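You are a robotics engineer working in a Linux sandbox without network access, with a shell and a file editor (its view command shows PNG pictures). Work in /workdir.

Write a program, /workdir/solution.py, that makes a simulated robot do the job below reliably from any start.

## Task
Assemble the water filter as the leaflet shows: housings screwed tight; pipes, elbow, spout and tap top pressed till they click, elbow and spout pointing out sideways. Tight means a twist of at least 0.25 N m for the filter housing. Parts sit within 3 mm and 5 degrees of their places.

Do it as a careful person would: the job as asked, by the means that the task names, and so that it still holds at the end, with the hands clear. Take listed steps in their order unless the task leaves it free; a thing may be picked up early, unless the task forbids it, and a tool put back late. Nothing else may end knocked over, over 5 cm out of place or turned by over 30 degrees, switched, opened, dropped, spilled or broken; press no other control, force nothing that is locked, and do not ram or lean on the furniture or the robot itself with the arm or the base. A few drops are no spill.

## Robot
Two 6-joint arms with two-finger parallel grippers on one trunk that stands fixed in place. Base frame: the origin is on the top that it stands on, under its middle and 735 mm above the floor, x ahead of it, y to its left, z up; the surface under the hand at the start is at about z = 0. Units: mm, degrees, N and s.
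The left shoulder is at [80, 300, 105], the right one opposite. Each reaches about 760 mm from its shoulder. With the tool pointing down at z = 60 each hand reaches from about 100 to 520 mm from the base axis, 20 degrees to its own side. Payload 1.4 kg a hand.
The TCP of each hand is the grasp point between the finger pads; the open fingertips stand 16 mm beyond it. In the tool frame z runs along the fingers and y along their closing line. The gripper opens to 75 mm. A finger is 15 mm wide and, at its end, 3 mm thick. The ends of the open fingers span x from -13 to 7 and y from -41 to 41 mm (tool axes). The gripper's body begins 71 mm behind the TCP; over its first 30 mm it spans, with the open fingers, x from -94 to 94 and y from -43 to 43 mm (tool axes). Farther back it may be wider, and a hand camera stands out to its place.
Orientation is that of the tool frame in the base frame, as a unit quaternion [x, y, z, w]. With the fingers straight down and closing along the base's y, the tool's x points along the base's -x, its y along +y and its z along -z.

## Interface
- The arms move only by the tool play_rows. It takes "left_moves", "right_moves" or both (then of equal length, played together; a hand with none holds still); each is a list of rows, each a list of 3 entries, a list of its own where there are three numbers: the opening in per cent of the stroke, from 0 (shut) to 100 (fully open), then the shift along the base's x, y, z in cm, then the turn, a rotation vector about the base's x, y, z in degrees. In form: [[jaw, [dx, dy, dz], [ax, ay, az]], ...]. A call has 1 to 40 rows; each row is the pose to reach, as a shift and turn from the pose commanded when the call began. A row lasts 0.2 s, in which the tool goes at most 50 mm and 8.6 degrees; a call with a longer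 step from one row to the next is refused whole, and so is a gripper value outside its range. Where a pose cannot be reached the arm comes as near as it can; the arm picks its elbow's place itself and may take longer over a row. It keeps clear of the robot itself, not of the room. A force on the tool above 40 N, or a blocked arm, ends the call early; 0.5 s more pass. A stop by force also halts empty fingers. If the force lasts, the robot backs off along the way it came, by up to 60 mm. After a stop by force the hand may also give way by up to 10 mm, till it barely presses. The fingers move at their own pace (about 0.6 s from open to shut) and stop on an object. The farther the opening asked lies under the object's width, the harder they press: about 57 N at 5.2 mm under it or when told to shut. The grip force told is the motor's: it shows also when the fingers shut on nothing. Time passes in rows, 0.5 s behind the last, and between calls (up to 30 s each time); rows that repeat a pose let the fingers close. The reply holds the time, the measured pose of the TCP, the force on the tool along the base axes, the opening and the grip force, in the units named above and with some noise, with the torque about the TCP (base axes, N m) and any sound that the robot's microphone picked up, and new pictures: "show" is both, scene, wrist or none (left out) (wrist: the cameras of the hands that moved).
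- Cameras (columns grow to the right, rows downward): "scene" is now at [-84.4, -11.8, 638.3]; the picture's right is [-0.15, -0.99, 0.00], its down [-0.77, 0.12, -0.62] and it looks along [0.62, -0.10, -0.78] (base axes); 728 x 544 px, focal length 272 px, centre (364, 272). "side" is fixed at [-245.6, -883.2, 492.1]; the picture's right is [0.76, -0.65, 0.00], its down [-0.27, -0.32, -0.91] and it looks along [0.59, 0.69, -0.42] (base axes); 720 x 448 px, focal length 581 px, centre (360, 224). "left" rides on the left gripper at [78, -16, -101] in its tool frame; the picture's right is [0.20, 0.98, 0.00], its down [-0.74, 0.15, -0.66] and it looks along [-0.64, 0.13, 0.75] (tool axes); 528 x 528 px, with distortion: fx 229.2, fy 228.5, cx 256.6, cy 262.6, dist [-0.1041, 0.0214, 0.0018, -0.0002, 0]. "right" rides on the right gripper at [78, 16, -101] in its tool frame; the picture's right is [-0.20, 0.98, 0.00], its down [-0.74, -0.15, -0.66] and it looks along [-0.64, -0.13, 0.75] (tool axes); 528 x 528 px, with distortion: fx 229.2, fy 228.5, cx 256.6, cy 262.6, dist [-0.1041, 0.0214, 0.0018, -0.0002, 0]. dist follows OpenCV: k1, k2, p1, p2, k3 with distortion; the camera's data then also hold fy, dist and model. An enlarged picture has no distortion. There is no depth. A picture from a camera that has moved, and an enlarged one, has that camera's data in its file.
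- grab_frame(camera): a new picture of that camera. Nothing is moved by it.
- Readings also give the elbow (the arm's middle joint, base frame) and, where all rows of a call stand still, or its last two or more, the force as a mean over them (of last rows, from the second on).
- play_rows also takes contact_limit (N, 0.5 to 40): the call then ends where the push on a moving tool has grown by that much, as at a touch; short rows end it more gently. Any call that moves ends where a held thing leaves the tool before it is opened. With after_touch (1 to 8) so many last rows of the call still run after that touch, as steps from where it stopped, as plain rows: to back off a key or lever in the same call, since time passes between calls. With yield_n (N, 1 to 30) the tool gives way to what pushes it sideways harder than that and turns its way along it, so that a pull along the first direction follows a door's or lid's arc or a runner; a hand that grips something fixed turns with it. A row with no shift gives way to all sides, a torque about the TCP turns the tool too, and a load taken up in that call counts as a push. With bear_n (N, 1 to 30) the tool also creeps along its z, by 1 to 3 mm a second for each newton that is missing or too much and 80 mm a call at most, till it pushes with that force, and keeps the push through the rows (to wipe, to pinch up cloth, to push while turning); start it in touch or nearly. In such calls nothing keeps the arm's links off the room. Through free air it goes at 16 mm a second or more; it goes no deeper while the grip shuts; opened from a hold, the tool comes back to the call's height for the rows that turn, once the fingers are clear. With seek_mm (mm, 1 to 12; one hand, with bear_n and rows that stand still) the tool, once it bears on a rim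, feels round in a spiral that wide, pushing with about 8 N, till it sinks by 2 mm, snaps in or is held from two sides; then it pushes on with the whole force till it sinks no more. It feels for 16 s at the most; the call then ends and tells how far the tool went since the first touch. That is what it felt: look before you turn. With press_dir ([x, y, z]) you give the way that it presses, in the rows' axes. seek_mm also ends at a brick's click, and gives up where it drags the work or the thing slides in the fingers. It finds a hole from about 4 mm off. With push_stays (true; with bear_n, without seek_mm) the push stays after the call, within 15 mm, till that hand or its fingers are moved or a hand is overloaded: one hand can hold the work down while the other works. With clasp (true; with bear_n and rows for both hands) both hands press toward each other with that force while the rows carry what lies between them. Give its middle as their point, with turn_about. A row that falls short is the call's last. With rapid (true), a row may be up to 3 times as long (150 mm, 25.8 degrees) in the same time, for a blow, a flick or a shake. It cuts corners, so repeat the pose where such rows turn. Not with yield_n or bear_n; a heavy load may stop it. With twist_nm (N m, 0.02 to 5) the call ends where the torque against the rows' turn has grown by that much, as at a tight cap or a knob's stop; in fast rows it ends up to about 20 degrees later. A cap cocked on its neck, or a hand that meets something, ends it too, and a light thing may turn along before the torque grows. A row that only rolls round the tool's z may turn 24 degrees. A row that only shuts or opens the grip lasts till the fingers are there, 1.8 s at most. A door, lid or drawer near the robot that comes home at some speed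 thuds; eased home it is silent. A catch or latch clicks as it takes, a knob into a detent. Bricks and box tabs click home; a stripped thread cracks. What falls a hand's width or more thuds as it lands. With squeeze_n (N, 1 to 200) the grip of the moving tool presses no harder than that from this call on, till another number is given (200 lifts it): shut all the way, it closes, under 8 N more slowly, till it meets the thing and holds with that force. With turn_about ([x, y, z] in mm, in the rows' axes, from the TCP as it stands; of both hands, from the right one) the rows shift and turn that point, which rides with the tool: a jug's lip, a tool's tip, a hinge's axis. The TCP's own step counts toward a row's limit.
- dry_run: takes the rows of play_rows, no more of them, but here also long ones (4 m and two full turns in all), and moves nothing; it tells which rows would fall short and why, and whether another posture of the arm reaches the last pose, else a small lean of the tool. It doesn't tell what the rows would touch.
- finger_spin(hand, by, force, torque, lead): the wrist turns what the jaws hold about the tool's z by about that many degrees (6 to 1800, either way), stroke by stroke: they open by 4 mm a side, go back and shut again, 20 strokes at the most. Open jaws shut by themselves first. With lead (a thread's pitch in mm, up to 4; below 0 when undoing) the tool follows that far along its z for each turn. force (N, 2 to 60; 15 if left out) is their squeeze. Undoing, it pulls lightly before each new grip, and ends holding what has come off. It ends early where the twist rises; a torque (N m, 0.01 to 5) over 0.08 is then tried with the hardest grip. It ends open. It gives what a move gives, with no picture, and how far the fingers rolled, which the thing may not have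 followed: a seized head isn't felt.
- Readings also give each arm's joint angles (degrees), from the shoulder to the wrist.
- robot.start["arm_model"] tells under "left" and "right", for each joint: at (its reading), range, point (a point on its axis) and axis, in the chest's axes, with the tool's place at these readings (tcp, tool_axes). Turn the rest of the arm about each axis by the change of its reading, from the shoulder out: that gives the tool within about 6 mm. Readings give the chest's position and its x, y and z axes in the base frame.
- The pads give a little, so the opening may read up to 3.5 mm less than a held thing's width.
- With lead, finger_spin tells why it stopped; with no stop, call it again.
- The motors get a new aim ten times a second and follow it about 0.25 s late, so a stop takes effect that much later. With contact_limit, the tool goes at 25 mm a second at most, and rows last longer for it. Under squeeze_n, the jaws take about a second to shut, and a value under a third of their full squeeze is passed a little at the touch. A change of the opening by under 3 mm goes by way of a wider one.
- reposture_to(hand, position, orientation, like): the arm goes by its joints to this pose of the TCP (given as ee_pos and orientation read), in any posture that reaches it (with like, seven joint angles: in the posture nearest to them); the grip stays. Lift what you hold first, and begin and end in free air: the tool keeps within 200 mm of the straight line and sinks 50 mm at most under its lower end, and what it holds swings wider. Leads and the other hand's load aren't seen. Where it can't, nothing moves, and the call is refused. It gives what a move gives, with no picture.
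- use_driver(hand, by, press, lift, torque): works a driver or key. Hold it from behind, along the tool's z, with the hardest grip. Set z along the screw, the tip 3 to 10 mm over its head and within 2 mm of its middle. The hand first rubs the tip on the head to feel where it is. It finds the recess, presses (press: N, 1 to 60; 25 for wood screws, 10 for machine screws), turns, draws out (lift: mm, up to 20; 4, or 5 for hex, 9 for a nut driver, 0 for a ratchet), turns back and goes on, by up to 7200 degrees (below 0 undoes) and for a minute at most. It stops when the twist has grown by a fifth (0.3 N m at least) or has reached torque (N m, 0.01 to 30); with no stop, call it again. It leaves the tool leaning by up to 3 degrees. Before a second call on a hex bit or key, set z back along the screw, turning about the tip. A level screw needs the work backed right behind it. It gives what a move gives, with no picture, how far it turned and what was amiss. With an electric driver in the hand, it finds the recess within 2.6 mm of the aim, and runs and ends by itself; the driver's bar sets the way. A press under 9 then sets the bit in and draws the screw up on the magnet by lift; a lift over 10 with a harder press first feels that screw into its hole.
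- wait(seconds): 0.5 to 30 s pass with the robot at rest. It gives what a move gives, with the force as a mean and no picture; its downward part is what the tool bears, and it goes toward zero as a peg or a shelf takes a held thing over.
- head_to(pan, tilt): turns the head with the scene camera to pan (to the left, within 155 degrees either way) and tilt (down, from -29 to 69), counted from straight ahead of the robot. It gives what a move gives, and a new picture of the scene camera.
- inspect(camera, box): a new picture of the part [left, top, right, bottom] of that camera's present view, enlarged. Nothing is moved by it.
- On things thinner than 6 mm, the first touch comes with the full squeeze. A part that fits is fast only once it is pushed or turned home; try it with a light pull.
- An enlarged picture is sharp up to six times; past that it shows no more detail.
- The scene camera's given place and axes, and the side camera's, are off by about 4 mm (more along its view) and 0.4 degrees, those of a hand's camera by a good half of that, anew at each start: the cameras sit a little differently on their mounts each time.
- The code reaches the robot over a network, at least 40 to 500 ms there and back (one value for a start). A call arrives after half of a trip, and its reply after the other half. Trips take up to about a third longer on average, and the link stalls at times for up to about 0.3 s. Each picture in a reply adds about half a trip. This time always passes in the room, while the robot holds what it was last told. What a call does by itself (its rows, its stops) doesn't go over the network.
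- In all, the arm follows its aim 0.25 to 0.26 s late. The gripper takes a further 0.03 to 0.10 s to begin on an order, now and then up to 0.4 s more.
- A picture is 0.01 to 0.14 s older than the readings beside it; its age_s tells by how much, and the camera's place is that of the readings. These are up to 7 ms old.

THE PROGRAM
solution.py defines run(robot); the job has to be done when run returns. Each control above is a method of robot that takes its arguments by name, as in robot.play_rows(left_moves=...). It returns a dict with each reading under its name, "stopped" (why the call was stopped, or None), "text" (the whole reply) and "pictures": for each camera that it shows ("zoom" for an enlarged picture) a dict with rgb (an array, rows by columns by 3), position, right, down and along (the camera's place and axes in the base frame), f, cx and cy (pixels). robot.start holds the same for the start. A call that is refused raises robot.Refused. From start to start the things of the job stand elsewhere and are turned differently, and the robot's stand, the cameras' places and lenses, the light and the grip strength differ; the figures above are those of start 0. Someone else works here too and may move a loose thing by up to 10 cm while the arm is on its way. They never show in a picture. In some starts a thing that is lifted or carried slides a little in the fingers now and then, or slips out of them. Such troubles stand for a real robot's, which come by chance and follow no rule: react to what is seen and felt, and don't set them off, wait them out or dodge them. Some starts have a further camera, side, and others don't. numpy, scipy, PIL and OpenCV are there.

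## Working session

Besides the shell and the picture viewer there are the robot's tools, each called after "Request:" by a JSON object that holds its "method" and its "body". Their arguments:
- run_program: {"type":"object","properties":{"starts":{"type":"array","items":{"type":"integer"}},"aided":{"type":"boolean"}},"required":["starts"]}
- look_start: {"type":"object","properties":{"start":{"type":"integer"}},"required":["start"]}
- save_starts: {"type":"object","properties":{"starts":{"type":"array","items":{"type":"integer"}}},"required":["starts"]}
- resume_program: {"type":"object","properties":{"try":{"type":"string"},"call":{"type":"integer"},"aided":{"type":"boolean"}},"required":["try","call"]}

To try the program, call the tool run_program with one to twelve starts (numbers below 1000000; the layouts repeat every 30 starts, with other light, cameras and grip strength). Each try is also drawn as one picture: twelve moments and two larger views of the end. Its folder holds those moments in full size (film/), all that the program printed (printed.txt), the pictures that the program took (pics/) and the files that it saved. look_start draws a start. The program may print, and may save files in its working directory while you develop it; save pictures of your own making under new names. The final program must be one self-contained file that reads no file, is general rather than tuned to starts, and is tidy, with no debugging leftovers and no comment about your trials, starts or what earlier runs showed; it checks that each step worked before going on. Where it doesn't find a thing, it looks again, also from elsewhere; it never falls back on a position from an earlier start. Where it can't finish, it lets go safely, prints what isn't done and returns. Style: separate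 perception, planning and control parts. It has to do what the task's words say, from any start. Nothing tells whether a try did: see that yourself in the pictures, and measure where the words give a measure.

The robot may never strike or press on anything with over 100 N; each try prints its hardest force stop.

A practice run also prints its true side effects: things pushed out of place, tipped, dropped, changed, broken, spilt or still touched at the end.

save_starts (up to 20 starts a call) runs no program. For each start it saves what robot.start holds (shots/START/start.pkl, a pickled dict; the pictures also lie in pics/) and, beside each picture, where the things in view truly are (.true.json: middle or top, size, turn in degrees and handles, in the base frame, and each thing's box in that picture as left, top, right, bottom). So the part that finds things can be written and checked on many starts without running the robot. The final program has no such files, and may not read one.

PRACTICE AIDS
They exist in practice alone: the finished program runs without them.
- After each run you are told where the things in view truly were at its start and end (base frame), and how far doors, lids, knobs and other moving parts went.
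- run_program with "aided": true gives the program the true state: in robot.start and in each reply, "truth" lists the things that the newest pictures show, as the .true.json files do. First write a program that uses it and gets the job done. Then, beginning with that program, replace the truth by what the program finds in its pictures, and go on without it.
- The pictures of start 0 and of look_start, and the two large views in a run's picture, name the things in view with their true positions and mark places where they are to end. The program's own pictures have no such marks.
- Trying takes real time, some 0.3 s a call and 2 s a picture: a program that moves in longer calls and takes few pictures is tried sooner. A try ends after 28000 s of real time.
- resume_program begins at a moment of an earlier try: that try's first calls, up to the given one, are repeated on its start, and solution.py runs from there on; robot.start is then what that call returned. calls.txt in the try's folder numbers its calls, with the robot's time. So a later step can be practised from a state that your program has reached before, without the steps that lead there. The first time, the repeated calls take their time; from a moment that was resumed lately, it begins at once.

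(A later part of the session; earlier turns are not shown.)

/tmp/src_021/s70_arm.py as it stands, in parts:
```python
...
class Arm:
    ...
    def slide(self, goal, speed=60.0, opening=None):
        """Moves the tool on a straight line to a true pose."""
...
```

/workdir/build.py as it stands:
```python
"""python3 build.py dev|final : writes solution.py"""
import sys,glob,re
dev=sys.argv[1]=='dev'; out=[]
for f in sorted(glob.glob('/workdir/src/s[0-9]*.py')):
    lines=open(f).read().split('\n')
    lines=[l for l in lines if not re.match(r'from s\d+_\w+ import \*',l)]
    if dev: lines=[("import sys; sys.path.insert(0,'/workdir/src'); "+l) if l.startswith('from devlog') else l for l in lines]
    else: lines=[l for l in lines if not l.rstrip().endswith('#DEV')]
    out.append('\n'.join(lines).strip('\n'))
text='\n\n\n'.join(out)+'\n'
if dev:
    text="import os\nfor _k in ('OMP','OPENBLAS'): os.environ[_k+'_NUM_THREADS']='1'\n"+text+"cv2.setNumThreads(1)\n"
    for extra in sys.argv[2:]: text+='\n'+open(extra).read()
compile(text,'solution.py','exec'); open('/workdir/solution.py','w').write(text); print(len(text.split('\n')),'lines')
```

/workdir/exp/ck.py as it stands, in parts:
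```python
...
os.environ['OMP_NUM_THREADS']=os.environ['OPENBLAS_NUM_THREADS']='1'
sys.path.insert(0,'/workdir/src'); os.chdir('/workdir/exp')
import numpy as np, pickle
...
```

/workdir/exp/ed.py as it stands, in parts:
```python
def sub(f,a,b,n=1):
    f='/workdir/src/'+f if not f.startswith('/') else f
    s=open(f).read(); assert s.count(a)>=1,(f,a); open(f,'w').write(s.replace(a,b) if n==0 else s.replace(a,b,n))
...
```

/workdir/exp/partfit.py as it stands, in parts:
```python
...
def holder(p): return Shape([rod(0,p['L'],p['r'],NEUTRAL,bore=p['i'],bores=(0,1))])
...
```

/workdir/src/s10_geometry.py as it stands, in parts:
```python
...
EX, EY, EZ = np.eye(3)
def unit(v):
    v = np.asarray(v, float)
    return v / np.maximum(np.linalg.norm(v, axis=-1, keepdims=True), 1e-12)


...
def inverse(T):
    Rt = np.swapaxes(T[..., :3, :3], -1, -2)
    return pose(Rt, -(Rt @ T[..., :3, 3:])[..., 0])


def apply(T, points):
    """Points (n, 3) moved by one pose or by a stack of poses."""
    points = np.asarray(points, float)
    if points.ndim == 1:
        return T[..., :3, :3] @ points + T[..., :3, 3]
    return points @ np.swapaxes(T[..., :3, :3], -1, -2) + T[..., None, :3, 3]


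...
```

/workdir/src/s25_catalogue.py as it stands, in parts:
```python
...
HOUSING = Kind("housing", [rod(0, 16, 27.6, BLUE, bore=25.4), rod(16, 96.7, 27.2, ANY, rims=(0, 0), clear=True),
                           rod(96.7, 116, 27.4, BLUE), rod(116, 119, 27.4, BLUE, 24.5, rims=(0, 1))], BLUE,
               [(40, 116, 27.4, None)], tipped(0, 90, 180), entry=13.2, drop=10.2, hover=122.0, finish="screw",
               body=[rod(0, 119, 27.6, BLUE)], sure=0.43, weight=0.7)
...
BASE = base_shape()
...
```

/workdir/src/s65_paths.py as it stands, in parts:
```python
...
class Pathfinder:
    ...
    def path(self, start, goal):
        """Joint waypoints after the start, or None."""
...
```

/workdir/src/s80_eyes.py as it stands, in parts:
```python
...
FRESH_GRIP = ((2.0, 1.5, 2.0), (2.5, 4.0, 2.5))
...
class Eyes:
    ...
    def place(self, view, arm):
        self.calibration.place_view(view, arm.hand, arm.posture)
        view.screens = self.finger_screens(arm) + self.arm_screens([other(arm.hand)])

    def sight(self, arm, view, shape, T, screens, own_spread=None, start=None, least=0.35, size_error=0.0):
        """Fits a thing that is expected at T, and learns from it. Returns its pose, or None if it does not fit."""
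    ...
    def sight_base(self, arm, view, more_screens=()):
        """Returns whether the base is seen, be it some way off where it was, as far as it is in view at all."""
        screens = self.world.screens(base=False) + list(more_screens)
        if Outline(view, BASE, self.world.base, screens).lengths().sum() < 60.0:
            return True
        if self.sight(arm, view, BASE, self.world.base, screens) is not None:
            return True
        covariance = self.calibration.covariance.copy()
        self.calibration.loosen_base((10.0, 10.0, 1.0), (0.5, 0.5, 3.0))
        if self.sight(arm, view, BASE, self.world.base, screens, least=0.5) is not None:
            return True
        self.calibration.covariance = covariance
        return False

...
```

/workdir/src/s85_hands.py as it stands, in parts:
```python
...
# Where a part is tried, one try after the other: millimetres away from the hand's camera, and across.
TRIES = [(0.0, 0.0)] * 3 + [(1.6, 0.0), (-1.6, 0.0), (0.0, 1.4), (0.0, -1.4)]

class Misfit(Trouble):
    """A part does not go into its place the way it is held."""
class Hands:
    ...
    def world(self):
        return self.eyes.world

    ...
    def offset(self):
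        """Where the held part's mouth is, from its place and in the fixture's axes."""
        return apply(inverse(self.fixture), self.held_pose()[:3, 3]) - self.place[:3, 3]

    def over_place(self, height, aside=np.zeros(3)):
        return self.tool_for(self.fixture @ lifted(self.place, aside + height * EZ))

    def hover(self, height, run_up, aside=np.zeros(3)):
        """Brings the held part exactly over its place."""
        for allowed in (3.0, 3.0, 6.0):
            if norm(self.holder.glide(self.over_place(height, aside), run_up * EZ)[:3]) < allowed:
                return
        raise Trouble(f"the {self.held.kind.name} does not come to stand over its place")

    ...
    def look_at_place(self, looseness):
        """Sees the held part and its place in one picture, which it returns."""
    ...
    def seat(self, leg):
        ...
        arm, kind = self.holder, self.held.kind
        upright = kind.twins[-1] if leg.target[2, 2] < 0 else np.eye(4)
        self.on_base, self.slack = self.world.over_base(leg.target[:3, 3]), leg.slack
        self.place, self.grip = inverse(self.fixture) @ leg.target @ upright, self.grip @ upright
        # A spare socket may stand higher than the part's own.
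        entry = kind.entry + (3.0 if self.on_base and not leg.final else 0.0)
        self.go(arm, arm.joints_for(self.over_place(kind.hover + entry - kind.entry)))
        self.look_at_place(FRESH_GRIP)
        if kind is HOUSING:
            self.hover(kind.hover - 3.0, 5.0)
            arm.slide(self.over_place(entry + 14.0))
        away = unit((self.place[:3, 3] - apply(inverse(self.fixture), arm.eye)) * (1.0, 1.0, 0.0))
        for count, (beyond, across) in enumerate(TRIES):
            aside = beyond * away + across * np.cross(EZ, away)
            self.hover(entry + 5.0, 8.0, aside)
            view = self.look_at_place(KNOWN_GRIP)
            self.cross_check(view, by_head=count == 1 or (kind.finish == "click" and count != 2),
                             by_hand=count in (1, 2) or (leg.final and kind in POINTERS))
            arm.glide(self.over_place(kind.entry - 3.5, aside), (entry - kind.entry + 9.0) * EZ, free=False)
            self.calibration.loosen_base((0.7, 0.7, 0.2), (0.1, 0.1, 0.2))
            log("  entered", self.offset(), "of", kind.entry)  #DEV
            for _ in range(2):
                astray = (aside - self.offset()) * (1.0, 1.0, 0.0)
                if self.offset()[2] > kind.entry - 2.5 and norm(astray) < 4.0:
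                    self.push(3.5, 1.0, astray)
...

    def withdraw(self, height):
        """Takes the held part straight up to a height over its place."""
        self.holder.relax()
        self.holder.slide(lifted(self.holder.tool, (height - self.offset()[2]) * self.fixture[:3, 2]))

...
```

```bash
cd /workdir; grep -m1 "^survey" runs/021_start28/log.txt | grep -o "trim[^ ]*"; awk '/^STEP 0/{exit} /examined|search/' runs/021_start28/log.txt | cut -c1-100; grep -n -B16 -A3 "does not come to stand" runs/021_start29/log.txt | cut -c1-140 | head -48
```

```text
trim
   examined spout (0.00 0.00) moved [0.00 0.00 0.00] 0.00
  search [148.0 68.5 14.1] missing (spout trim ring) #23 [call 50 t 142 cpu 37 mem 317]
   examined spout (0.00 0.89 0.81) moved [-0.26 63.4 -1.33] 179.36
  search [391.2 244.8 24.0] missing (spout trim ring) #27 [call 58 t 158 cpu 43 mem 317]
   examined spout (0.00 0.00) moved [0.00 0.00 0.00] 0.00
  search [145.7 -572.5 12.0] missing (spout trim ring) #30 [call 67 t 182 cpu 47 mem 317]
   examined spout (0.00 0.75 0.00) moved [12.5 13.6 4.86] 179.45
  search [169.3 467.5 12.2] missing (spout trim ring) #34 [call 77 t 211 cpu 50 mem 317]
   examined spout (0.00 0.76 0.00) moved [-8.86 -11.8 -0.02] 10.35
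  search [388.9 -577.8 13.0] missing (spout trim ring) #38 [call 87 t 232 cpu 55 mem 317]
   examined spout (0.00 0.00) moved [0.00 0.00 0.00] 0.00
   examined trim ring (1.30) moved [-2.01 -0.27 0.11] 1.28
  search [189.8 -175.3 18.5] missing (spout) #42 [call 96 t 259 cpu 59 mem 317]
  search [545.8 491.9 12.0] missing (spout) #43 [call 100 t 269 cpu 60 mem 317]
   examined spout (0.00 0.00) moved [0.00 0.00 0.00] 0.00
  search [458.8 -196.1 28.2] missing (spout) #46 [call 108 t 295 cpu 64 mem 317]
   examined spout (0.00 0.80 0.83) moved [-4.94 40.7 3.28] 10.91
  search [383.9 -407.5 24.0] missing (spout) #50 [call 120 t 320 cpu 66 mem 317]
   examined spout (0.00 0.00) moved [0.00 0.00 0.00] 0.00
  search [204.6 280.1 18.4] missing (spout) #53 [call 128 t 339 cpu 69 mem 317]
   examined spout (0.00 0.98) moved [33.3 0.02 0.69] 4.04
520-   glide [-0.39 0.25 0.35] dq [-0.01 -0.02 -0.01 -0.07 0.19 0.13]
521-   gripped 55.10 of 54.80
522-   slipped? (0.06 0.26 0.02 0.20 0.09 0.11 0.14 0.14)
523-   held 0.26 [7.05 -0.64 -1.56] [1.46 1.14 -2.61] #188
524-  onward 0.86 final [374.0 -155.4 52.0] [-0.00 0.00 1.00]
525-   slipped? (0.22 0.22 0.14 0.14 0.08 0.09 0.04 0.08)
526-   held 0.22 [1.54 -0.88 2.27] [0.03 -1.95 -0.72] #189
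527-   sight 0.52 chi 1 [0.04 -0.94 -0.59] [0.09 0.08 -0.23] #190
528-  at [-3.36 -0.87 117.4]
529-   glide [-1.99 1.15 1.78] dq [0.01 0.28 0.07 -0.05 0.56 0.05]
530-   glide [10.2 22.9 86.3] dq [0.34 4.55 -4.48 8.98 -8.00 2.80]
531-   drift [-0.34 4.56 4.48 8.98 7.99 -2.80] [-0.42 4.53 4.18 8.51 6.77 -2.69]
532-   glide [11.4 23.7 85.3] dq [0.36 4.52 -3.84 10.3 -8.31 2.53]
533-   drift [-0.36 4.52 3.84 10.3 8.31 -2.53] [-0.28 3.52 2.99 8.00 6.47 -1.97]
534-   glide [13.3 24.8 85.0] dq [0.48 4.00 -4.20 10.4 -8.21 2.53]
535-   drift [-0.48 4.01 4.20 10.4 8.22 -2.54] [-0.38 3.12 3.27 8.07 6.40 -1.97]
536: TROUBLE the housing does not come to stand over its place [call 633 t 1446 cpu 88 mem 314]
537-   tiles #191
538-survey (elbo[452,-591,7]0.71 link[178,-438,17]0.59 tap[330,-469,23]0.70 spou[381,-355,38]0.46 trim[483,-431,18]0.62 link[205,-168,18]0.4
539-   slipped? (0.09 0.09 0.03 0.03 0.24 -0.06 0.05 0.07)
540-   held 0.24 [-0.48 -1.21 -2.08] [0.02 22.1 4.01] #199
541-  onward 2.87 final [373.7 -155.8 51.7] [-0.00 0.00 1.00]
542-   slipped? (0.35 0.35 0.30 0.30)
543-   held 0.35 [-0.25 1.47 -0.60] [0.44 -0.15 1.00] #200
544-  at [-3.70 -2.22 121.8]
545-   glide [-1.88 1.85 0.96] dq [0.32 0.15 -0.28 -0.58 -0.05 -0.21]
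546-   glide [9.84 7.02 92.8] dq [-0.02 -2.28 -2.85 13.6 0.79 1.28]
547-   drift [-0.02 2.28 2.85 13.6 0.79 -1.28] [-0.30 1.87 2.99 12.5 0.71 -1.03]
548-   glide [10.9 7.01 91.3] dq [-0.18 -2.03 -3.00 13.2 0.45 0.40]
549-   drift [-0.18 2.03 3.00 13.2 0.46 -0.40] [-0.14 1.58 2.33 10.3 0.36 -0.31]
550-   glide [11.1 6.26 91.2] dq [-0.03 -2.02 -2.90 13.4 0.66 0.35]
551-   drift [-0.03 2.02 2.90 13.4 0.67 -0.35] [-0.02 1.58 2.26 10.4 0.52 -0.27]
552: TROUBLE the housing does not come to stand over its place [call 657 t 1470 cpu 89 mem 314]
553-   tiles #201
554-survey (elbo[452,-591,7]0.71 link[178,-438,17]0.59 tap[330,-469,23]0.70 spou[381,-355,38]0.46 trim[483,-431,18]0.62 link[205,-168,18]0.4
555-   slipped? (0.18 0.24 0.12 0.18 0.20 0.19 -0.04 -0.05)
```

```bash
cd /workdir; python3 - <<'E'
import sys; sys.path.insert(0,'/workdir/exp')
from ed import *
f='s85_hands.py'
sub(f,'''        if kind is HOUSING:
            self.hover(kind.hover - 3.0, 5.0)
            arm.slide(self.over_place(entry + 14.0))
        away = unit((self.place[:3, 3] - apply(inverse(self.fixture), arm.eye)) * (1.0, 1.0, 0.0))
        for count, (beyond, across) in enumerate(TRIES):
            aside = beyond * away + across * np.cross(EZ, away)
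''','''        away = unit((self.place[:3, 3] - apply(inverse(self.fixture), arm.eye)) * (1.0, 1.0, 0.0))
        asides = TRIES @ np.array([away, np.cross(EZ, away)])
        if kind is HOUSING:
            self.pass_cartridge(3.5 * asides[2:])
        for count, aside in enumerate(asides):
''')
sub(f,'''    def withdraw(self, height):''','''    def pass_cartridge(self, asides):
        """Lowers the held housing over its cartridge. If it lands on top, it is tried a little aside."""
        for aside in asides:
            self.hover(HOUSING.hover - 3.0, 5.0, aside)
            self.holder.slide(self.over_place(78.0, aside))
            log("  passing", self.offset())  #DEV
            if self.offset()[2] < 90.0:
                return self.holder.slide(self.over_place(HOUSING.entry + 14.0, 0.5 * aside))
            self.withdraw(HOUSING.hover + 3.0)
            self.look_at_place(FRESH_GRIP)
        raise Misfit("the housing does not go over its cartridge")

    def withdraw(self, height):''')
sub(f,"TRIES = [(0.0, 0.0)] * 3 + [(1.6, 0.0), (-1.6, 0.0), (0.0, 1.4), (0.0, -1.4)]","TRIES = np.array([(0.0, 0.0)] * 3 + [(1.6, 0.0), (-1.6, 0.0), (0.0, 1.4), (0.0, -1.4)])")
f='s80_eyes.py'
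sub(f,"if self.sight(arm, view, BASE, self.world.base, screens) is not None:","if self.sight(arm, view, BASE, self.world.base, screens, least=0.28 if more_screens else 0.35) is not None:")
E
python3 build.py dev exp/t2.py; python3 exp/lint.py 2>&1 | tail -8; cd exp; timeout 550 python3 plan6.py 6,9,14,16,17 0 6 2>&1 | tail -12
```

```text
3623 lines
unused local tile scene_tiles
unused local fitted sight_held
unused local M lambda
unused local eyes view_from_elsewhere
unused local slack cheapest
never used ['deadline', 'restore', 'run']
unknown attrs ['CDLL', 'LOCK_EX', 'LOCK_NB', 'Refused', 'STEP', 'environ', 'equations', 'flock', 'format_exc', 'grab_frame', 'head_to', 'inspect', 'mallopt', 'play_rows', 'reposture_to', 'truth', 'vertices']
long lines 35
    W,rng=synth2(seed,step); t1=time.time(); ok,d=simulate(W,rng,step); bad+=not ok; legs.append(d.count('(')); sl+='!' in d
                                                  ~~~~~~~~^^^^^^^^^^^^
  File "/workdir/exp/plan6.py", line 33, in simulate
    try: p,goal,leg=job.choose(kind,W.base@place)
                    ~~~~~~~~~~^^^^^^^^^^^^^^^^^^^
  File "/workdir/src/s90_job.py", line 106, in choose
    if route is not None and self.is_setback(route):
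                             ~~~~~~~~~~~~~~~^^^^^^^
  File "/workdir/src/s90_job.py", line 94, in is_setback
    return self.last_stop is not None and route[1] is not None and route[2].cost > self.last_stop.cost - 2.0
           ^^^^^^^^^^^^^^
AttributeError: 'Job' object has no attribute 'last_stop'
```

```bash
cd /workdir/exp; sed -n 26,50p plan6.py | cut -c1-200; sed -i 's/^    try: p,goal,leg=job.choose/    job.last_stop=None\n    try: p,goal,leg=job.choose/' plan6.py; sed -n 31,36p plan6.py | cut -c1-100
```

```text
            rests=k.rests[:2] if k in(ELBOW,HOUSING) else k.rests
            T=on_floor(W,k,turn(2,rng.uniform(0,6.28))@rests[rng.integers(len(rests))],xy)
            if free(W,k,T,gap=3.): W.parts.append(Part(k,T)); break
    return W,rng
def simulate(W,rng,step):
    job=stub(W); kind,place=STEPS[step]; d=''; last=None
    for n in range(10):
        try: p,goal,leg=job.choose(kind,W.base@place)
        except Trouble:
            p=W.loose(kind)[0]
            return False,d+(' Xroute' if any(Router(W,job.arms,p,W.base@place,slack=4.).can_take() for p in W.loose(kind)) else ' Xtake')+f' {p.middle.round()} up{p.T[2,:3].round(1)} yb{W.board[1,3]:.
        if last is not None and goal is not None and leg.cost>last.cost-2: W.shunned.append(last.target@last.T)
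        tl=lambda T:angle_between((T@leg.T)[:3,2],-EZ)/DEG
        d+=f" {'B:'+p.kind.name[:4] if goal is None else ''}{leg.hand[0].upper()}{leg.cost:.0f}({tl(leg.source):.0f}>{tl(leg.target):.0f}{'S'*leg.seated}){'!'*int(leg.slack/2)}"
        if leg.final: return True,d
        last=leg if goal is not None else None
        if leg.seated: p.T=leg.target@turn(2,rng.normal()*3*DEG*(p.kind is not PIPE)); p.T=W.settled(p)
        else:
            m=apply(leg.target,p.kind.shape.middle)
            p.T=on_floor(W,p.kind,turn(2,rng.normal()*3*DEG)@p.kind.levelled(leg.target),m[:2]+rng.normal(size=2)*2)
    return False,d+' Xloop'
if __name__=='__main__':
  first,count=map(int,sys.argv[2:4])
  for step in map(int,sys.argv[1].split(',')):
    bad=0; t0=time.time(); legs=[]; sl=0
    job=stub(W); kind,place=STEPS[step]; d=''; last=None
    for n in range(10):
        try: p,goal,leg=job.choose(kind,W.base@place)
        except Trouble:
            p=W.loose(kind)[0]
            return False,d+(' Xroute' if any(Router(W,job.arms,p,W.base@place,slack=4.).can_take() f
```

```bash
cd /workdir/exp; sed -i 's/^        try: p,goal,leg=job.choose/        job.last_stop=last\n        try: p,goal,leg=job.choose/' plan6.py; (timeout 500 python3 plan6.py 6,9,17 0 15 2>&1 | tail -8 | cut -c1-200) & (timeout 500 python3 plan6.py 12,14,16 0 15 2>&1 | tail -8 | cut -c1-200); wait
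```

```text
6 top guide bad 0 of 15 legs [ 0 15] slack 1 25s
9 housing bad 0 of 15 legs [ 0 15] slack 0 7s
17 tap top bad 0 of 15 legs [0 8 7] slack 1 13s
12 link pipe bad 0 of 15 legs [ 0 10  3  2] slack 0 67s
14 elbow bad 0 of 15 legs [ 0  0 11  4] slack 0 34s
16 spout bad 0 of 15 legs [0 4 7 4] slack 0 11s
```

```bash
cd /workdir; rm -rf /tmp/src_022; cp -r src /tmp/src_022; python3 build.py dev exp/t2.py; df -h /workdir | tail -1; du -sh runs
```

```text
3623 lines
/dev/vda        252G   12G   70G  15% /
11G	runs
```

Request:
{"method": "run_program", "body": {"starts": [50,51,53,57,58,77,32,34,35,36,38,39]}}

```text
start 50: the program ran to its end; ended at 1635 s after 841 calls; force stops 0; side effects: none; picture: runs/022_start50/film.png
truly, at the start (base frame, mm): filter base middle [350.0, -98.0, 43.0], turned -90.0 degrees; red seal ring middle [270.0, -323.0, 23.0], turned -90.0 degrees; white sediment cartridge middle [223.0, 134.0, 62.0], turned 20.0 degrees; grey top guide middle [406.0, 370.0, 12.0], turned -150.0 degrees; red seal ring middle [270.0, -408.0, 23.0], turned -90.0 degrees; black carbon cartridge middle [290.0, 148.0, 62.0], turned -30.0 degrees; grey top guide middle [253.0, 378.0, 12.0], turned 37.0 degrees; red seal ring middle [270.0, -493.0, 23.0], turned -90.0 degrees; orange resin cartridge middle [252.0, 274.0, 62.0], turned 106.0 degrees; grey top guide middle [173.0, 193.0, 12.0], turned 43.0 degrees; chrome trim ring middle [281.0, -620.0, 6.0], turned 178.0 degrees; filter housing middle [332.0, 392.0, 60.0], turned 170.0 degrees; filter housing middle [528.0, 65.0, 72.0], turned 34.0 degrees; filter housing middle [160.0, -19.0, 28.0], turned -89.0 degrees; blue link pipe middle [485.0, -129.0, 30.0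], turned -62.0 degrees; blue link pipe middle [416.0, -571.0, 12.0], turned -48.0 degrees
truly, at the end (base frame, mm): filter base middle [344.0, -97.0, 43.0], turned -91.0 degrees; red seal ring middle [370.0, -158.0, 49.0], turned -3.0 degrees; white sediment cartridge middle [374.0, 12.0, 97.0], turned -40.0 degrees; grey top guide middle [371.0, -73.0, 149.0], turned 70.0 degrees; red seal ring middle [371.0, -73.0, 49.0], turned -91.0 degrees; black carbon cartridge middle [372.0, -73.0, 97.0], turned -91.0 degrees; grey top guide middle [369.0, -157.0, 149.0], turned -81.0 degrees; red seal ring middle [374.0, 12.0, 49.0], turned -31.0 degrees; orange resin cartridge middle [370.0, -158.0, 97.0], turned -17.0 degrees; grey top guide middle [373.0, 11.0, 149.0], turned -7.0 degrees; chrome trim ring middle [371.0, -234.0, 53.0], turned -153.0 degrees; filter housing middle [373.0, 12.0, 111.0], turned 115.0 degrees; filter housing middle [372.0, -73.0, 111.0], turned -26.0 degrees; filter housing middle [370.0, -158.0, 111.0], turned 33.0 degrees; blue link pipe middle [302.0, -29.0, 65.0], turned -91.0 degrees; blue link pipe middle [300.0, -114.0, 65.0], turned 88.0 degrees
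failed [] last 17

start 51: the program ran to its end; ended at 1635 s after 843 calls; force stops 0; side effects: none; picture: runs/022_start51/film.png
truly, at the start (base frame, mm): filter base middle [350.0, -198.0, 43.0], turned -90.0 degrees; red seal ring middle [270.0, -423.0, 23.0], turned -90.0 degrees; white sediment cartridge middle [295.0, 134.0, 62.0], turned -145.0 degrees; grey top guide middle [386.0, 291.0, 12.0], turned -131.0 degrees; red seal ring middle [270.0, -508.0, 23.0], turned -90.0 degrees; black carbon cartridge middle [166.0, -251.0, 18.0], turned -84.0 degrees; grey top guide middle [511.0, 131.0, 24.0], turned -84.0 degrees; red seal ring middle [270.0, -593.0, 23.0], turned -90.0 degrees; orange resin cartridge middle [396.0, 165.0, 62.0], turned -9.0 degrees; grey top guide middle [201.0, -54.0, 16.0], turned -89.0 degrees; chrome trim ring middle [338.0, -643.0, 18.0], turned 15.0 degrees; filter housing middle [516.0, -143.0, 72.0], turned 133.0 degrees; filter housing middle [347.0, 37.0, 72.0], turned -54.0 degrees; filter housing middle [172.0, -125.0, 60.0], turned 101.0 degrees; blue link pipe middle [488.0, -309.0, 30.0], turned -116.0 degrees; blue link pipe middle [365.0, -436.0, 30.0], turned 63.0 degrees
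truly, at the end (base frame, mm): filter base middle [350.0, -198.0, 43.0], turned -90.0 degrees; red seal ring middle [378.0, -88.0, 49.0], turned -76.0 degrees; white sediment cartridge middle [377.0, -88.0, 97.0], turned 168.0 degrees; grey top guide middle [377.0, -88.0, 149.0], turned 176.0 degrees; red seal ring middle [377.0, -173.0, 49.0], turned -76.0 degrees; black carbon cartridge middle [378.0, -173.0, 97.0], turned -44.0 degrees; grey top guide middle [377.0, -258.0, 149.0], turned -69.0 degrees; red seal ring middle [377.0, -258.0, 49.0], turned 0.0 degrees; orange resin cartridge middle [377.0, -258.0, 97.0], turned -108.0 degrees; grey top guide middle [378.0, -173.0, 149.0], turned 90.0 degrees; chrome trim ring middle [380.0, -332.0, 53.0], turned 63.0 degrees; filter housing middle [377.0, -258.0, 111.0], turned 66.0 degrees; filter housing middle [377.0, -173.0, 111.0], turned -107.0 degrees; filter housing middle [377.0, -88.0, 111.0], turned 79.0 degrees; blue link pipe middle [306.0, -216.0, 65.0], turned -91.0 degrees; blue link pipe middle [306.0, -131.0, 65.0], turned 92.0 degrees
failed [] last 17

start 53: the program ran to its end; ended at 1753 s after 806 calls; force stops 0; side effects: none; picture: runs/022_start53/film.png
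truly, at the start (base frame, mm): filter base middle [350.0, 2.0, 43.0], turned -90.0 degrees; red seal ring middle [270.0, -223.0, 23.0], turned -90.0 degrees; white sediment cartridge middle [236.0, 72.0, 62.0], turned -45.0 degrees; grey top guide middle [221.0, 192.0, 24.0], turned 55.0 degrees; red seal ring middle [270.0, -308.0, 23.0], turned -90.0 degrees; black carbon cartridge middle [541.0, 252.0, 62.0], turned -30.0 degrees; grey top guide middle [288.0, 249.0, 23.0], turned 135.0 degrees; red seal ring middle [270.0, -393.0, 23.0], turned -90.0 degrees; orange resin cartridge middle [190.0, 425.0, 50.0], turned 157.0 degrees; grey top guide middle [469.0, 272.0, 24.0], turned 51.0 degrees; chrome trim ring middle [469.0, -41.0, 18.0], turned 169.0 degrees; filter housing middle [484.0, 386.0, 72.0], turned -74.0 degrees; filter housing middle [524.0, 39.0, 72.0], turned 57.0 degrees; filter housing middle [527.0, 170.0, 72.0], turned 22.0 degrees; blue link pipe middle [188.0, -255.0, 18.0], turned -22.0 degrees; blue link pipe middle [483.0, -216.0, 30.0], turned 65.0 degrees
truly, at the end (base frame, mm): filter base middle [350.0, 3.0, 43.0], turned -90.0 degrees; red seal ring middle [377.0, 28.0, 49.0], turned -15.0 degrees; white sediment cartridge middle [377.0, 113.0, 97.0], turned -121.0 degrees; grey top guide middle [376.0, 113.0, 149.0], turned 57.0 degrees; red seal ring middle [376.0, -57.0, 49.0], turned -106.0 degrees; black carbon cartridge middle [377.0, 28.0, 97.0], turned -60.0 degrees; red seal ring middle [376.0, 114.0, 50.0], turned -30.0 degrees; orange resin cartridge middle [377.0, -57.0, 97.0], turned 112.0 degrees; grey top guide middle [377.0, -57.0, 149.0], turned 17.0 degrees; chrome trim ring middle [380.0, -132.0, 53.0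], turned -145.0 degrees; filter housing middle [376.0, 113.0, 111.0], turned -109.0 degrees; filter housing middle [377.0, -57.0, 111.0], turned 18.0 degrees; filter housing middle [377.0, 28.0, 111.0], turned 30.0 degrees; blue link pipe middle [305.0, 71.0, 65.0], turned 92.0 degrees; blue link pipe middle [306.0, -14.0, 65.0], turned 90.0 degrees; green inlet elbow middle [305.0, 152.0, 66.0], turned -89.0 degrees
failed [] last 17

start 57: the program ran to its end; ended at 2167 s after 1084 calls; force stops 0; side effects: none; picture: runs/022_start57/film.png
truly, at the start (base frame, mm): filter base middle [333.0, 175.0, 41.0], turned 168.0 degrees; red seal ring middle [270.0, -123.0, 23.0], turned -90.0 degrees; white sediment cartridge middle [271.0, 578.0, 50.0], turned -119.0 degrees; grey top guide middle [201.0, 556.0, 12.0], turned 15.0 degrees; red seal ring middle [270.0, -208.0, 23.0], turned -90.0 degrees; black carbon cartridge middle [399.0, 617.0, 18.0], turned -5.0 degrees; grey top guide middle [187.0, 454.0, 12.0], turned 149.0 degrees; red seal ring middle [270.0, -293.0, 23.0], turned -90.0 degrees; orange resin cartridge middle [426.0, 375.0, 62.0], turned -92.0 degrees; grey top guide middle [202.0, 386.0, 12.0], turned 89.0 degrees; chrome trim ring middle [386.0, -398.0, 6.0], turned 147.0 degrees; filter housing middle [445.0, 497.0, 72.0], turned -90.0 degrees; filter housing middle [330.0, 406.0, 72.0], turned -13.0 degrees; filter housing middle [468.0, 592.0, 60.0], turned -54.0 degrees; blue link pipe middle [370.0, 18.0, 30.0], turned -4.0 degrees; blue link pipe middle [204.0, -270.0, 18.0], turned 82.0 degrees
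truly, at the end (base frame, mm): filter base middle [330.0, 172.0, 41.0], turned 169.0 degrees; red seal ring middle [432.0, 124.0, 49.0], turned -29.0 degrees; white sediment cartridge middle [432.0, 125.0, 97.0], turned -129.0 degrees; grey top guide middle [431.0, 125.0, 148.0], turned -145.0 degrees; red seal ring middle [266.0, 156.0, 47.0], turned -27.0 degrees; black carbon cartridge middle [349.0, 140.0, 96.0], turned 153.0 degrees; grey top guide middle [264.0, 156.0, 146.0], turned 121.0 degrees; red seal ring middle [350.0, 140.0, 48.0], turned -101.0 degrees; orange resin cartridge middle [265.0, 157.0, 95.0], turned -103.0 degrees; chrome trim ring middle [191.0, 167.0, 50.0], turned 107.0 degrees; filter housing middle [348.0, 140.0, 110.0], turned -153.0 degrees; filter housing middle [432.0, 124.0, 111.0], turned -15.0 degrees; filter housing middle [265.0, 156.0, 109.0], turned -160.0 degrees; blue link pipe middle [404.0, 202.0, 64.0], turned -10.0 degrees; blue link pipe middle [321.0, 218.0, 63.0], turned 169.0 degrees; green inlet elbow middle [107.0, -226.0, 7.0], turned -18.0 degrees
failed [14] last 17

start 58: the program ran to its end; ended at 1499 s after 721 calls; force stops 0; side effects: none; picture: runs/022_start58/film.png
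truly, at the start (base frame, mm): filter base middle [350.0, -48.0, 43.0], turned -90.0 degrees; red seal ring middle [270.0, -273.0, 23.0], turned -90.0 degrees; white sediment cartridge middle [541.0, 295.0, 62.0], turned 21.0 degrees; grey top guide middle [254.0, 224.0, 24.0], turned -103.0 degrees; red seal ring middle [270.0, -358.0, 23.0], turned -90.0 degrees; black carbon cartridge middle [198.0, 205.0, 50.0], turned 145.0 degrees; grey top guide middle [232.0, -16.0, 24.0], turned -74.0 degrees; red seal ring middle [270.0, -443.0, 23.0], turned -90.0 degrees; orange resin cartridge middle [314.0, 420.0, 50.0], turned 40.0 degrees; grey top guide middle [230.0, -111.0, 24.0], turned -146.0 degrees; chrome trim ring middle [370.0, -503.0, 16.0], turned -58.0 degrees; filter housing middle [470.0, 378.0, 72.0], turned 83.0 degrees; filter housing middle [487.0, 5.0, 72.0], turned 137.0 degrees; filter housing middle [476.0, 144.0, 72.0], turned 26.0 degrees; blue link pipe middle [231.0, -511.0, 18.0], turned 2.0 degrees; blue link pipe middle [441.0, -542.0, 18.0], turned 38.0 degrees
truly, at the end (base frame, mm): filter base middle [350.0, -48.0, 43.0], turned -90.0 degrees; red seal ring middle [377.0, 61.0, 49.0], turned -44.0 degrees; white sediment cartridge middle [377.0, 62.0, 97.0], turned -27.0 degrees; grey top guide middle [377.0, -24.0, 149.0], turned -119.0 degrees; red seal ring middle [377.0, -109.0, 49.0], turned 45.0 degrees; black carbon cartridge middle [377.0, -24.0, 97.0], turned 89.0 degrees; red seal ring middle [377.0, -23.0, 50.0], turned 137.0 degrees; orange resin cartridge middle [377.0, -108.0, 97.0], turned -21.0 degrees; grey top guide middle [377.0, -107.0, 149.0], turned -100.0 degrees; chrome trim ring middle [380.0, -183.0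, 53.0], turned 130.0 degrees; filter housing middle [377.0, 62.0, 111.0], turned 31.0 degrees; filter housing middle [377.0, -108.0, 111.0], turned 131.0 degrees; filter housing middle [377.0, -23.0, 111.0], turned 35.0 degrees; blue link pipe middle [306.0, 19.0, 65.0], turned 90.0 degrees; blue link pipe middle [306.0, -66.0, 65.0], turned 90.0 degrees; green inlet elbow middle [306.0, 101.0, 66.0], turned -89.0 degrees
failed [] last 17

start 77: the program ran to its end; ended at 1830 s after 802 calls; force stops 0; side effects: none; picture: runs/022_start77/film.png
truly, at the start (base frame, mm): filter base middle [263.0, -126.0, 40.0], turned -176.0 degrees; red seal ring middle [270.0, -423.0, 23.0], turned -90.0 degrees; white sediment cartridge middle [198.0, 246.0, 50.0], turned -153.0 degrees; grey top guide middle [380.0, 264.0, 11.0], turned -52.0 degrees; red seal ring middle [270.0, -508.0, 23.0], turned -90.0 degrees; black carbon cartridge middle [409.0, 69.0, 62.0], turned 57.0 degrees; grey top guide middle [508.0, 133.0, 24.0], turned -161.0 degrees; red seal ring middle [270.0, -593.0, 23.0], turned -90.0 degrees; orange resin cartridge middle [184.0, 62.0, 50.0], turned 112.0 degrees; grey top guide middle [170.0, 145.0, 12.0], turned -172.0 degrees; chrome trim ring middle [142.0, -397.0, 6.0], turned 42.0 degrees; filter housing middle [397.0, 176.0, 72.0], turned 17.0 degrees; filter housing middle [541.0, 213.0, 72.0], turned -19.0 degrees; filter housing middle [539.0, 62.0, 72.0], turned -62.0 degrees; blue link pipe middle [417.0, -683.0, 18.0], turned -140.0 degrees; blue link pipe middle [180.0, -256.0, 18.0], turned 104.0 degrees
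truly, at the end (base frame, mm): filter base middle [259.0, -132.0, 40.0], turned -180.0 degrees; red seal ring middle [369.0, -158.0, 49.0], turned 180.0 degrees; white sediment cartridge middle [367.0, -159.0, 97.0], turned 177.0 degrees; grey top guide middle [365.0, -159.0, 148.0], turned -130.0 degrees; red seal ring middle [283.0, -160.0, 48.0], turned 45.0 degrees; black carbon cartridge middle [282.0, -159.0, 95.0], turned 75.0 degrees; grey top guide middle [281.0, -159.0, 147.0], turned 94.0 degrees; red seal ring middle [198.0, -159.0, 46.0], turned 59.0 degrees; orange resin cartridge middle [197.0, -159.0, 94.0], turned 111.0 degrees; grey top guide middle [196.0, -159.0, 145.0], turned -34.0 degrees; chrome trim ring middle [123.0, -162.0, 48.0], turned 162.0 degrees; filter housing middle [367.0, -159.0, 111.0], turned -65.0 degrees; filter housing middle [197.0, -159.0, 108.0], turned -90.0 degrees; filter housing middle [282.0, -159.0, 110.0], turned -39.0 degrees; blue link pipe middle [326.0, -88.0, 64.0], turned -178.0 degrees; blue link pipe middle [241.0, -88.0, 62.0], turned 2.0 degrees
failed [] last 17

start 32: the program ran to its end; ended at 1426 s after 734 calls; force stops 0; side effects: none; picture: runs/022_start32/film.png
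truly, at the start (base frame, mm): filter base middle [350.0, 102.0, 43.0], turned -90.0 degrees; red seal ring middle [270.0, -123.0, 23.0], turned -90.0 degrees; white sediment cartridge middle [541.0, 506.0, 62.0], turned -109.0 degrees; grey top guide middle [338.0, 464.0, 24.0], turned 71.0 degrees; red seal ring middle [270.0, -208.0, 23.0], turned -90.0 degrees; black carbon cartridge middle [228.0, 129.0, 62.0], turned -123.0 degrees; grey top guide middle [226.0, 213.0, 24.0], turned -158.0 degrees; red seal ring middle [270.0, -293.0, 23.0], turned -90.0 degrees; orange resin cartridge middle [152.0, 415.0, 18.0], turned 90.0 degrees; grey top guide middle [443.0, 593.0, 12.0], turned -28.0 degrees; chrome trim ring middle [464.0, -305.0, 18.0], turned -170.0 degrees; filter housing middle [188.0, 339.0, 60.0], turned -23.0 degrees; filter housing middle [537.0, 195.0, 72.0], turned 128.0 degrees; filter housing middle [535.0, 423.0, 72.0], turned -173.0 degrees; blue link pipe middle [188.0, -150.0, 18.0], turned 125.0 degrees; blue link pipe middle [434.0, -239.0, 30.0], turned 7.0 degrees
truly, at the end (base frame, mm): filter base middle [350.0, 102.0, 43.0], turned -90.0 degrees; red seal ring middle [376.0, 212.0, 49.0], turned -90.0 degrees; white sediment cartridge middle [377.0, 212.0, 97.0], turned 177.0 degrees; grey top guide middle [376.0, 212.0, 149.0], turned 65.0 degrees; red seal ring middle [378.0, 42.0, 49.0], turned 134.0 degrees; black carbon cartridge middle [377.0, 128.0, 97.0], turned 164.0 degrees; grey top guide middle [377.0, 128.0, 149.0], turned 174.0 degrees; red seal ring middle [377.0, 127.0, 49.0], turned -106.0 degrees; orange resin cartridge middle [378.0, 43.0, 97.0], turned 44.0 degrees; grey top guide middle [377.0,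 42.0, 149.0], turned -102.0 degrees; chrome trim ring middle [380.0, -33.0, 53.0], turned -137.0 degrees; filter housing middle [377.0, 42.0, 111.0], turned -132.0 degrees; filter housing middle [377.0, 127.0, 111.0], turned 165.0 degrees; filter housing middle [377.0, 212.0, 111.0], turned 111.0 degrees; blue link pipe middle [306.0, 85.0, 65.0], turned -90.0 degrees; blue link pipe middle [306.0, 170.0, 65.0], turned -88.0 degrees
failed [] last 17

start 34: the program ran to its end; ended at 1785 s after 848 calls; force stops 0; side effects: none; picture: runs/022_start34/film.png
truly, at the start (base frame, mm): filter base middle [350.0, -98.0, 43.0], turned -90.0 degrees; red seal ring middle [270.0, -323.0, 23.0], turned -90.0 degrees; white sediment cartridge middle [191.0, 316.0, 50.0], turned 174.0 degrees; grey top guide middle [329.0, 369.0, 11.0], turned 21.0 degrees; red seal ring middle [270.0, -408.0, 23.0], turned -90.0 degrees; black carbon cartridge middle [470.0, -172.0, 62.0], turned -138.0 degrees; grey top guide middle [167.0, 94.0, 12.0], turned 3.0 degrees; red seal ring middle [270.0, -499.0, 37.0], turned -91.0 degrees; orange resin cartridge middle [151.0, 171.0, 18.0], turned -88.0 degrees; grey top guide middle [254.0, 325.0, 23.0], turned -126.0 degrees; chrome trim ring middle [371.0, -554.0, 16.0], turned 102.0 degrees; filter housing middle [504.0, 271.0, 72.0], turned -167.0 degrees; filter housing middle [512.0, 22.0, 72.0], turned 51.0 degrees; filter housing middle [436.0, 169.0, 72.0], turned -54.0 degrees; blue link pipe middle [494.0, -524.0, 30.0], turned -72.0 degrees; blue link pipe middle [267.0, -588.0, 18.0], turned 170.0 degrees
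truly, at the end (base frame, mm): filter base middle [350.0, -97.0, 43.0], turned -90.0 degrees; red seal ring middle [377.0, 14.0, 49.0], turned 44.0 degrees; white sediment cartridge middle [378.0, 12.0, 97.0], turned 97.0 degrees; grey top guide middle [377.0, -72.0, 149.0], turned -106.0 degrees; red seal ring middle [377.0, -72.0, 49.0], turned -90.0 degrees; black carbon cartridge middle [378.0, -72.0, 97.0], turned -46.0 degrees; grey top guide middle [376.0, -158.0, 149.0], turned -143.0 degrees; red seal ring middle [377.0, -157.0, 49.0], turned -108.0 degrees; orange resin cartridge middle [377.0, -157.0, 97.0], turned 50.0 degrees; grey top guide middle [378.0, 12.0, 149.0], turned 127.0 degrees; chrome trim ring middle [380.0, -233.0, 53.0], turned -44.0 degrees; filter housing middle [377.0, -157.0, 111.0], turned 125.0 degrees; filter housing middle [377.0, -72.0, 111.0], turned 45.0 degrees; filter housing middle [378.0, 13.0, 111.0], turned -87.0 degrees; blue link pipe middle [306.0, -115.0, 65.0], turned 90.0 degrees; blue link pipe middle [307.0, -30.0, 65.0], turned -89.0 degrees
failed [] last 17

start 35: the program ran to its end; ended at 1486 s after 658 calls; force stops 0; side effects: none; picture: runs/022_start35/film.png
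truly, at the start (base frame, mm): filter base middle [350.0, 202.0, 43.0], turned -90.0 degrees; red seal ring middle [270.0, -23.0, 23.0], turned -90.0 degrees; white sediment cartridge middle [502.0, 588.0, 62.0], turned -48.0 degrees; grey top guide middle [214.0, 663.0, 12.0], turned 91.0 degrees; red seal ring middle [270.0, -108.0, 23.0], turned -90.0 degrees; black carbon cartridge middle [358.0, 674.0, 50.0], turned -24.0 degrees; grey top guide middle [505.0, 479.0, 24.0], turned -40.0 degrees; red seal ring middle [270.0, -193.0, 23.0], turned -90.0 degrees; orange resin cartridge middle [383.0, 547.0, 62.0], turned 93.0 degrees; grey top guide middle [187.0, 298.0, 12.0], turned -92.0 degrees; chrome trim ring middle [380.0, -284.0, 6.0], turned 45.0 degrees; filter housing middle [473.0, 314.0, 72.0], turned -59.0 degrees; filter housing middle [140.0, 561.0, 28.0], turned 92.0 degrees; filter housing middle [431.0, 632.0, 72.0], turned -94.0 degrees; blue link pipe middle [460.0, 85.0, 30.0], turned -14.0 degrees; blue link pipe middle [174.0, 45.0, 18.0], turned 105.0 degrees
truly, at the end (base frame, mm): filter base middle [350.0, 202.0, 43.0], turned -90.0 degrees; red seal ring middle [378.0, 312.0, 49.0], turned -119.0 degrees; white sediment cartridge middle [377.0, 312.0, 97.0], turned -169.0 degrees; red seal ring middle [378.0, 227.0, 49.0], turned -120.0 degrees; black carbon cartridge middle [377.0, 227.0, 97.0], turned -65.0 degrees; grey top guide middle [377.0, 142.0, 149.0], turned -76.0 degrees; red seal ring middle [377.0, 141.0, 49.0], turned -31.0 degrees; orange resin cartridge middle [378.0, 142.0, 97.0], turned 47.0 degrees; grey top guide middle [377.0, 312.0, 149.0], turned -109.0 degrees; chrome trim ring middle [380.0, 67.0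, 53.0], turned 135.0 degrees; filter housing middle [378.0, 312.0, 111.0], turned -34.0 degrees; filter housing middle [377.0, 227.0, 111.0], turned 175.0 degrees; filter housing middle [377.0, 142.0, 111.0], turned -149.0 degrees; blue link pipe middle [306.0, 184.0, 65.0], turned -90.0 degrees; blue link pipe middle [306.0, 269.0, 65.0], turned 90.0 degrees; green inlet elbow middle [307.0, 351.0, 66.0], turned -90.0 degrees
failed [] last 17

start 36: the program ran to its end; ended at 1749 s after 1263 calls; force stops 1, the hardest at 48 N; side effects: none; picture: runs/022_start36/film.png
truly, at the start (base frame, mm): filter base middle [265.0, -55.0, 41.0], turned 166.0 degrees; red seal ring middle [220.0, -273.0, 23.0], turned -90.0 degrees; white sediment cartridge middle [136.0, 204.0, 50.0], turned -120.0 degrees; grey top guide middle [328.0, 293.0, 24.0], turned -139.0 degrees; red seal ring middle [220.0, -358.0, 23.0], turned -90.0 degrees; black carbon cartridge middle [479.0, 264.0, 62.0], turned 99.0 degrees; grey top guide middle [251.0, 138.0, 24.0], turned -158.0 degrees; red seal ring middle [220.0, -443.0, 23.0], turned -90.0 degrees; orange resin cartridge middle [352.0, 89.0, 62.0], turned 155.0 degrees; chrome trim ring middle [395.0, -383.0, 18.0], turned -90.0 degrees; filter housing middle [378.0, 461.0, 28.0], turned 180.0 degrees; filter housing middle [208.0, 481.0, 28.0], turned 1.0 degrees; filter housing middle [356.0, 190.0, 72.0], turned -7.0 degrees; blue link pipe middle [305.0, -283.0, 30.0], turned -90.0 degrees; blue link pipe middle [323.0, -442.0, 30.0], turned -66.0 degrees; green inlet elbow middle [414.0, -522.0, 7.0], turned -115.0 degrees
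truly, at the end (base frame, mm): filter base middle [280.0, -87.0, 41.0], turned 168.0 degrees; red seal ring middle [382.0, -136.0, 49.0], turned -136.0 degrees; white sediment cartridge middle [380.0, -137.0, 97.0], turned -132.0 degrees; grey top guide middle [297.0, -119.0, 147.0], turned 166.0 degrees; red seal ring middle [298.0, -120.0, 48.0], turned -117.0 degrees; black carbon cartridge middle [298.0, -119.0, 96.0], turned 48.0 degrees; grey top guide middle [379.0, -137.0, 148.0], turned 157.0 degrees; red seal ring middle [216.0, -101.0, 47.0], turned -117.0 degrees; orange resin cartridge middle [215.0, -102.0, 94.0], turned 85.0 degrees; chrome trim ring middle [373.0, -411.0, 18.0], turned -88.0 degrees; filter housing middle [298.0, -119.0, 110.0], turned 40.0 degrees; filter housing middle [214.0, -102.0, 109.0], turned -68.0 degrees; filter housing middle [381.0, -136.0, 111.0], turned -84.0 degrees; blue link pipe middle [354.0, -58.0, 64.0], turned 170.0 degrees; blue link pipe middle [271.0, -41.0, 63.0], turned 167.0 degrees; green inlet elbow middle [434.0, -74.0, 67.0], turned 169.0 degrees
failed [15, 16] last 17

start 38: the program ran to its end; ended at 1646 s after 764 calls; force stops 0; side effects: none; picture: runs/022_start38/film.png
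truly, at the start (base frame, mm): filter base middle [350.0, 2.0, 43.0], turned -90.0 degrees; red seal ring middle [270.0, -223.0, 23.0], turned -90.0 degrees; white sediment cartridge middle [252.0, 423.0, 62.0], turned 150.0 degrees; grey top guide middle [418.0, 472.0, 12.0], turned -35.0 degrees; red seal ring middle [270.0, -308.0, 23.0], turned -90.0 degrees; black carbon cartridge middle [477.0, 56.0, 62.0], turned -91.0 degrees; grey top guide middle [536.0, 374.0, 24.0], turned 32.0 degrees; red seal ring middle [270.0, -393.0, 23.0], turned -90.0 degrees; orange resin cartridge middle [224.0, 251.0, 62.0], turned 149.0 degrees; grey top guide middle [512.0, 471.0, 16.0], turned -1.0 degrees; chrome trim ring middle [163.0, -174.0, 6.0], turned 2.0 degrees; filter housing middle [346.0, 342.0, 72.0], turned -121.0 degrees; filter housing middle [514.0, 282.0, 72.0], turned -118.0 degrees; filter housing middle [483.0, 153.0, 72.0], turned 179.0 degrees; blue link pipe middle [197.0, -413.0, 18.0], turned -62.0 degrees; blue link pipe middle [477.0, -67.0, 30.0], turned 11.0 degrees
truly, at the end (base frame, mm): filter base middle [349.0, 2.0, 43.0], turned -90.0 degrees; red seal ring middle [376.0, 26.0, 49.0], turned -45.0 degrees; white sediment cartridge middle [375.0, 112.0, 97.0], turned 120.0 degrees; grey top guide middle [375.0, 112.0, 149.0], turned -147.0 degrees; red seal ring middle [376.0, -58.0, 49.0], turned -165.0 degrees; black carbon cartridge middle [376.0, 27.0, 97.0], turned -120.0 degrees; grey top guide middle [376.0, 27.0, 149.0], turned -2.0 degrees; red seal ring middle [375.0, 112.0, 49.0], turned -44.0 degrees; orange resin cartridge middle [377.0, -57.0, 97.0], turned 75.0 degrees; grey top guide middle [376.0, -57.0, 149.0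], turned 15.0 degrees; chrome trim ring middle [380.0, -132.0, 53.0], turned -59.0 degrees; filter housing middle [376.0, 113.0, 111.0], turned -144.0 degrees; filter housing middle [377.0, -57.0, 111.0], turned -144.0 degrees; filter housing middle [376.0, 28.0, 111.0], turned -149.0 degrees; blue link pipe middle [305.0, 70.0, 65.0], turned 92.0 degrees; blue link pipe middle [305.0, -15.0, 65.0], turned -89.0 degrees
failed [] last 17

start 39: the program ran to its end; ended at 2204 s after 1086 calls; force stops 0; side effects: none; picture: runs/022_start39/film.png
truly, at the start (base frame, mm): filter base middle [245.0, -9.0, 40.0], turned -18.0 degrees; red seal ring middle [270.0, -223.0, 23.0], turned -90.0 degrees; white sediment cartridge middle [229.0, 145.0, 62.0], turned 65.0 degrees; grey top guide middle [532.0, 401.0, 24.0], turned 75.0 degrees; red seal ring middle [270.0, -308.0, 23.0], turned -90.0 degrees; black carbon cartridge middle [245.0, 481.0, 50.0], turned 107.0 degrees; grey top guide middle [475.0, 411.0, 24.0], turned -161.0 degrees; red seal ring middle [270.0, -393.0, 23.0], turned -90.0 degrees; orange resin cartridge middle [151.0, 376.0, 18.0], turned 91.0 degrees; grey top guide middle [232.0, 266.0, 24.0], turned -90.0 degrees; chrome trim ring middle [232.0, -461.0, 13.0], turned -73.0 degrees; filter housing middle [529.0, 279.0, 72.0], turned -91.0 degrees; filter housing middle [393.0, 482.0, 60.0], turned -17.0 degrees; filter housing middle [513.0, 167.0, 72.0], turned 179.0 degrees; blue link pipe middle [389.0, -328.0, 30.0], turned -74.0 degrees; blue link pipe middle [419.0, -496.0, 18.0], turned -28.0 degrees
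truly, at the end (base frame, mm): filter base middle [230.0, -17.0, 40.0], turned -25.0 degrees; red seal ring middle [142.0, 56.0, 44.0], turned 65.0 degrees; white sediment cartridge middle [141.0, 55.0, 92.0], turned 21.0 degrees; grey top guide middle [292.0, -18.0, 148.0], turned 0.0 degrees; red seal ring middle [220.0, 18.0, 46.0], turned -145.0 degrees; black carbon cartridge middle [217.0, 18.0, 94.0], turned 7.0 degrees; grey top guide middle [216.0, 18.0, 145.0], turned 99.0 degrees; red seal ring middle [296.0, -17.0, 49.0], turned -146.0 degrees; orange resin cartridge middle [294.0, -18.0, 96.0], turned 108.0 degrees; grey top guide middle [140.0, 55.0, 143.0], turned 156.0 degrees; chrome trim ring middle [364.0, -47.0, 54.0], turned -40.0 degrees; filter housing middle [217.0, 18.0, 108.0], turned 150.0 degrees; filter housing middle [140.0, 55.0, 106.0], turned -94.0 degrees; filter housing middle [294.0, -18.0, 111.0], turned 113.0 degrees; blue link pipe middle [150.0, -28.0, 60.0], turned -27.0 degrees; blue link pipe middle [227.0, -64.0, 62.0], turned 155.0 degrees
failed [14] last 17
```

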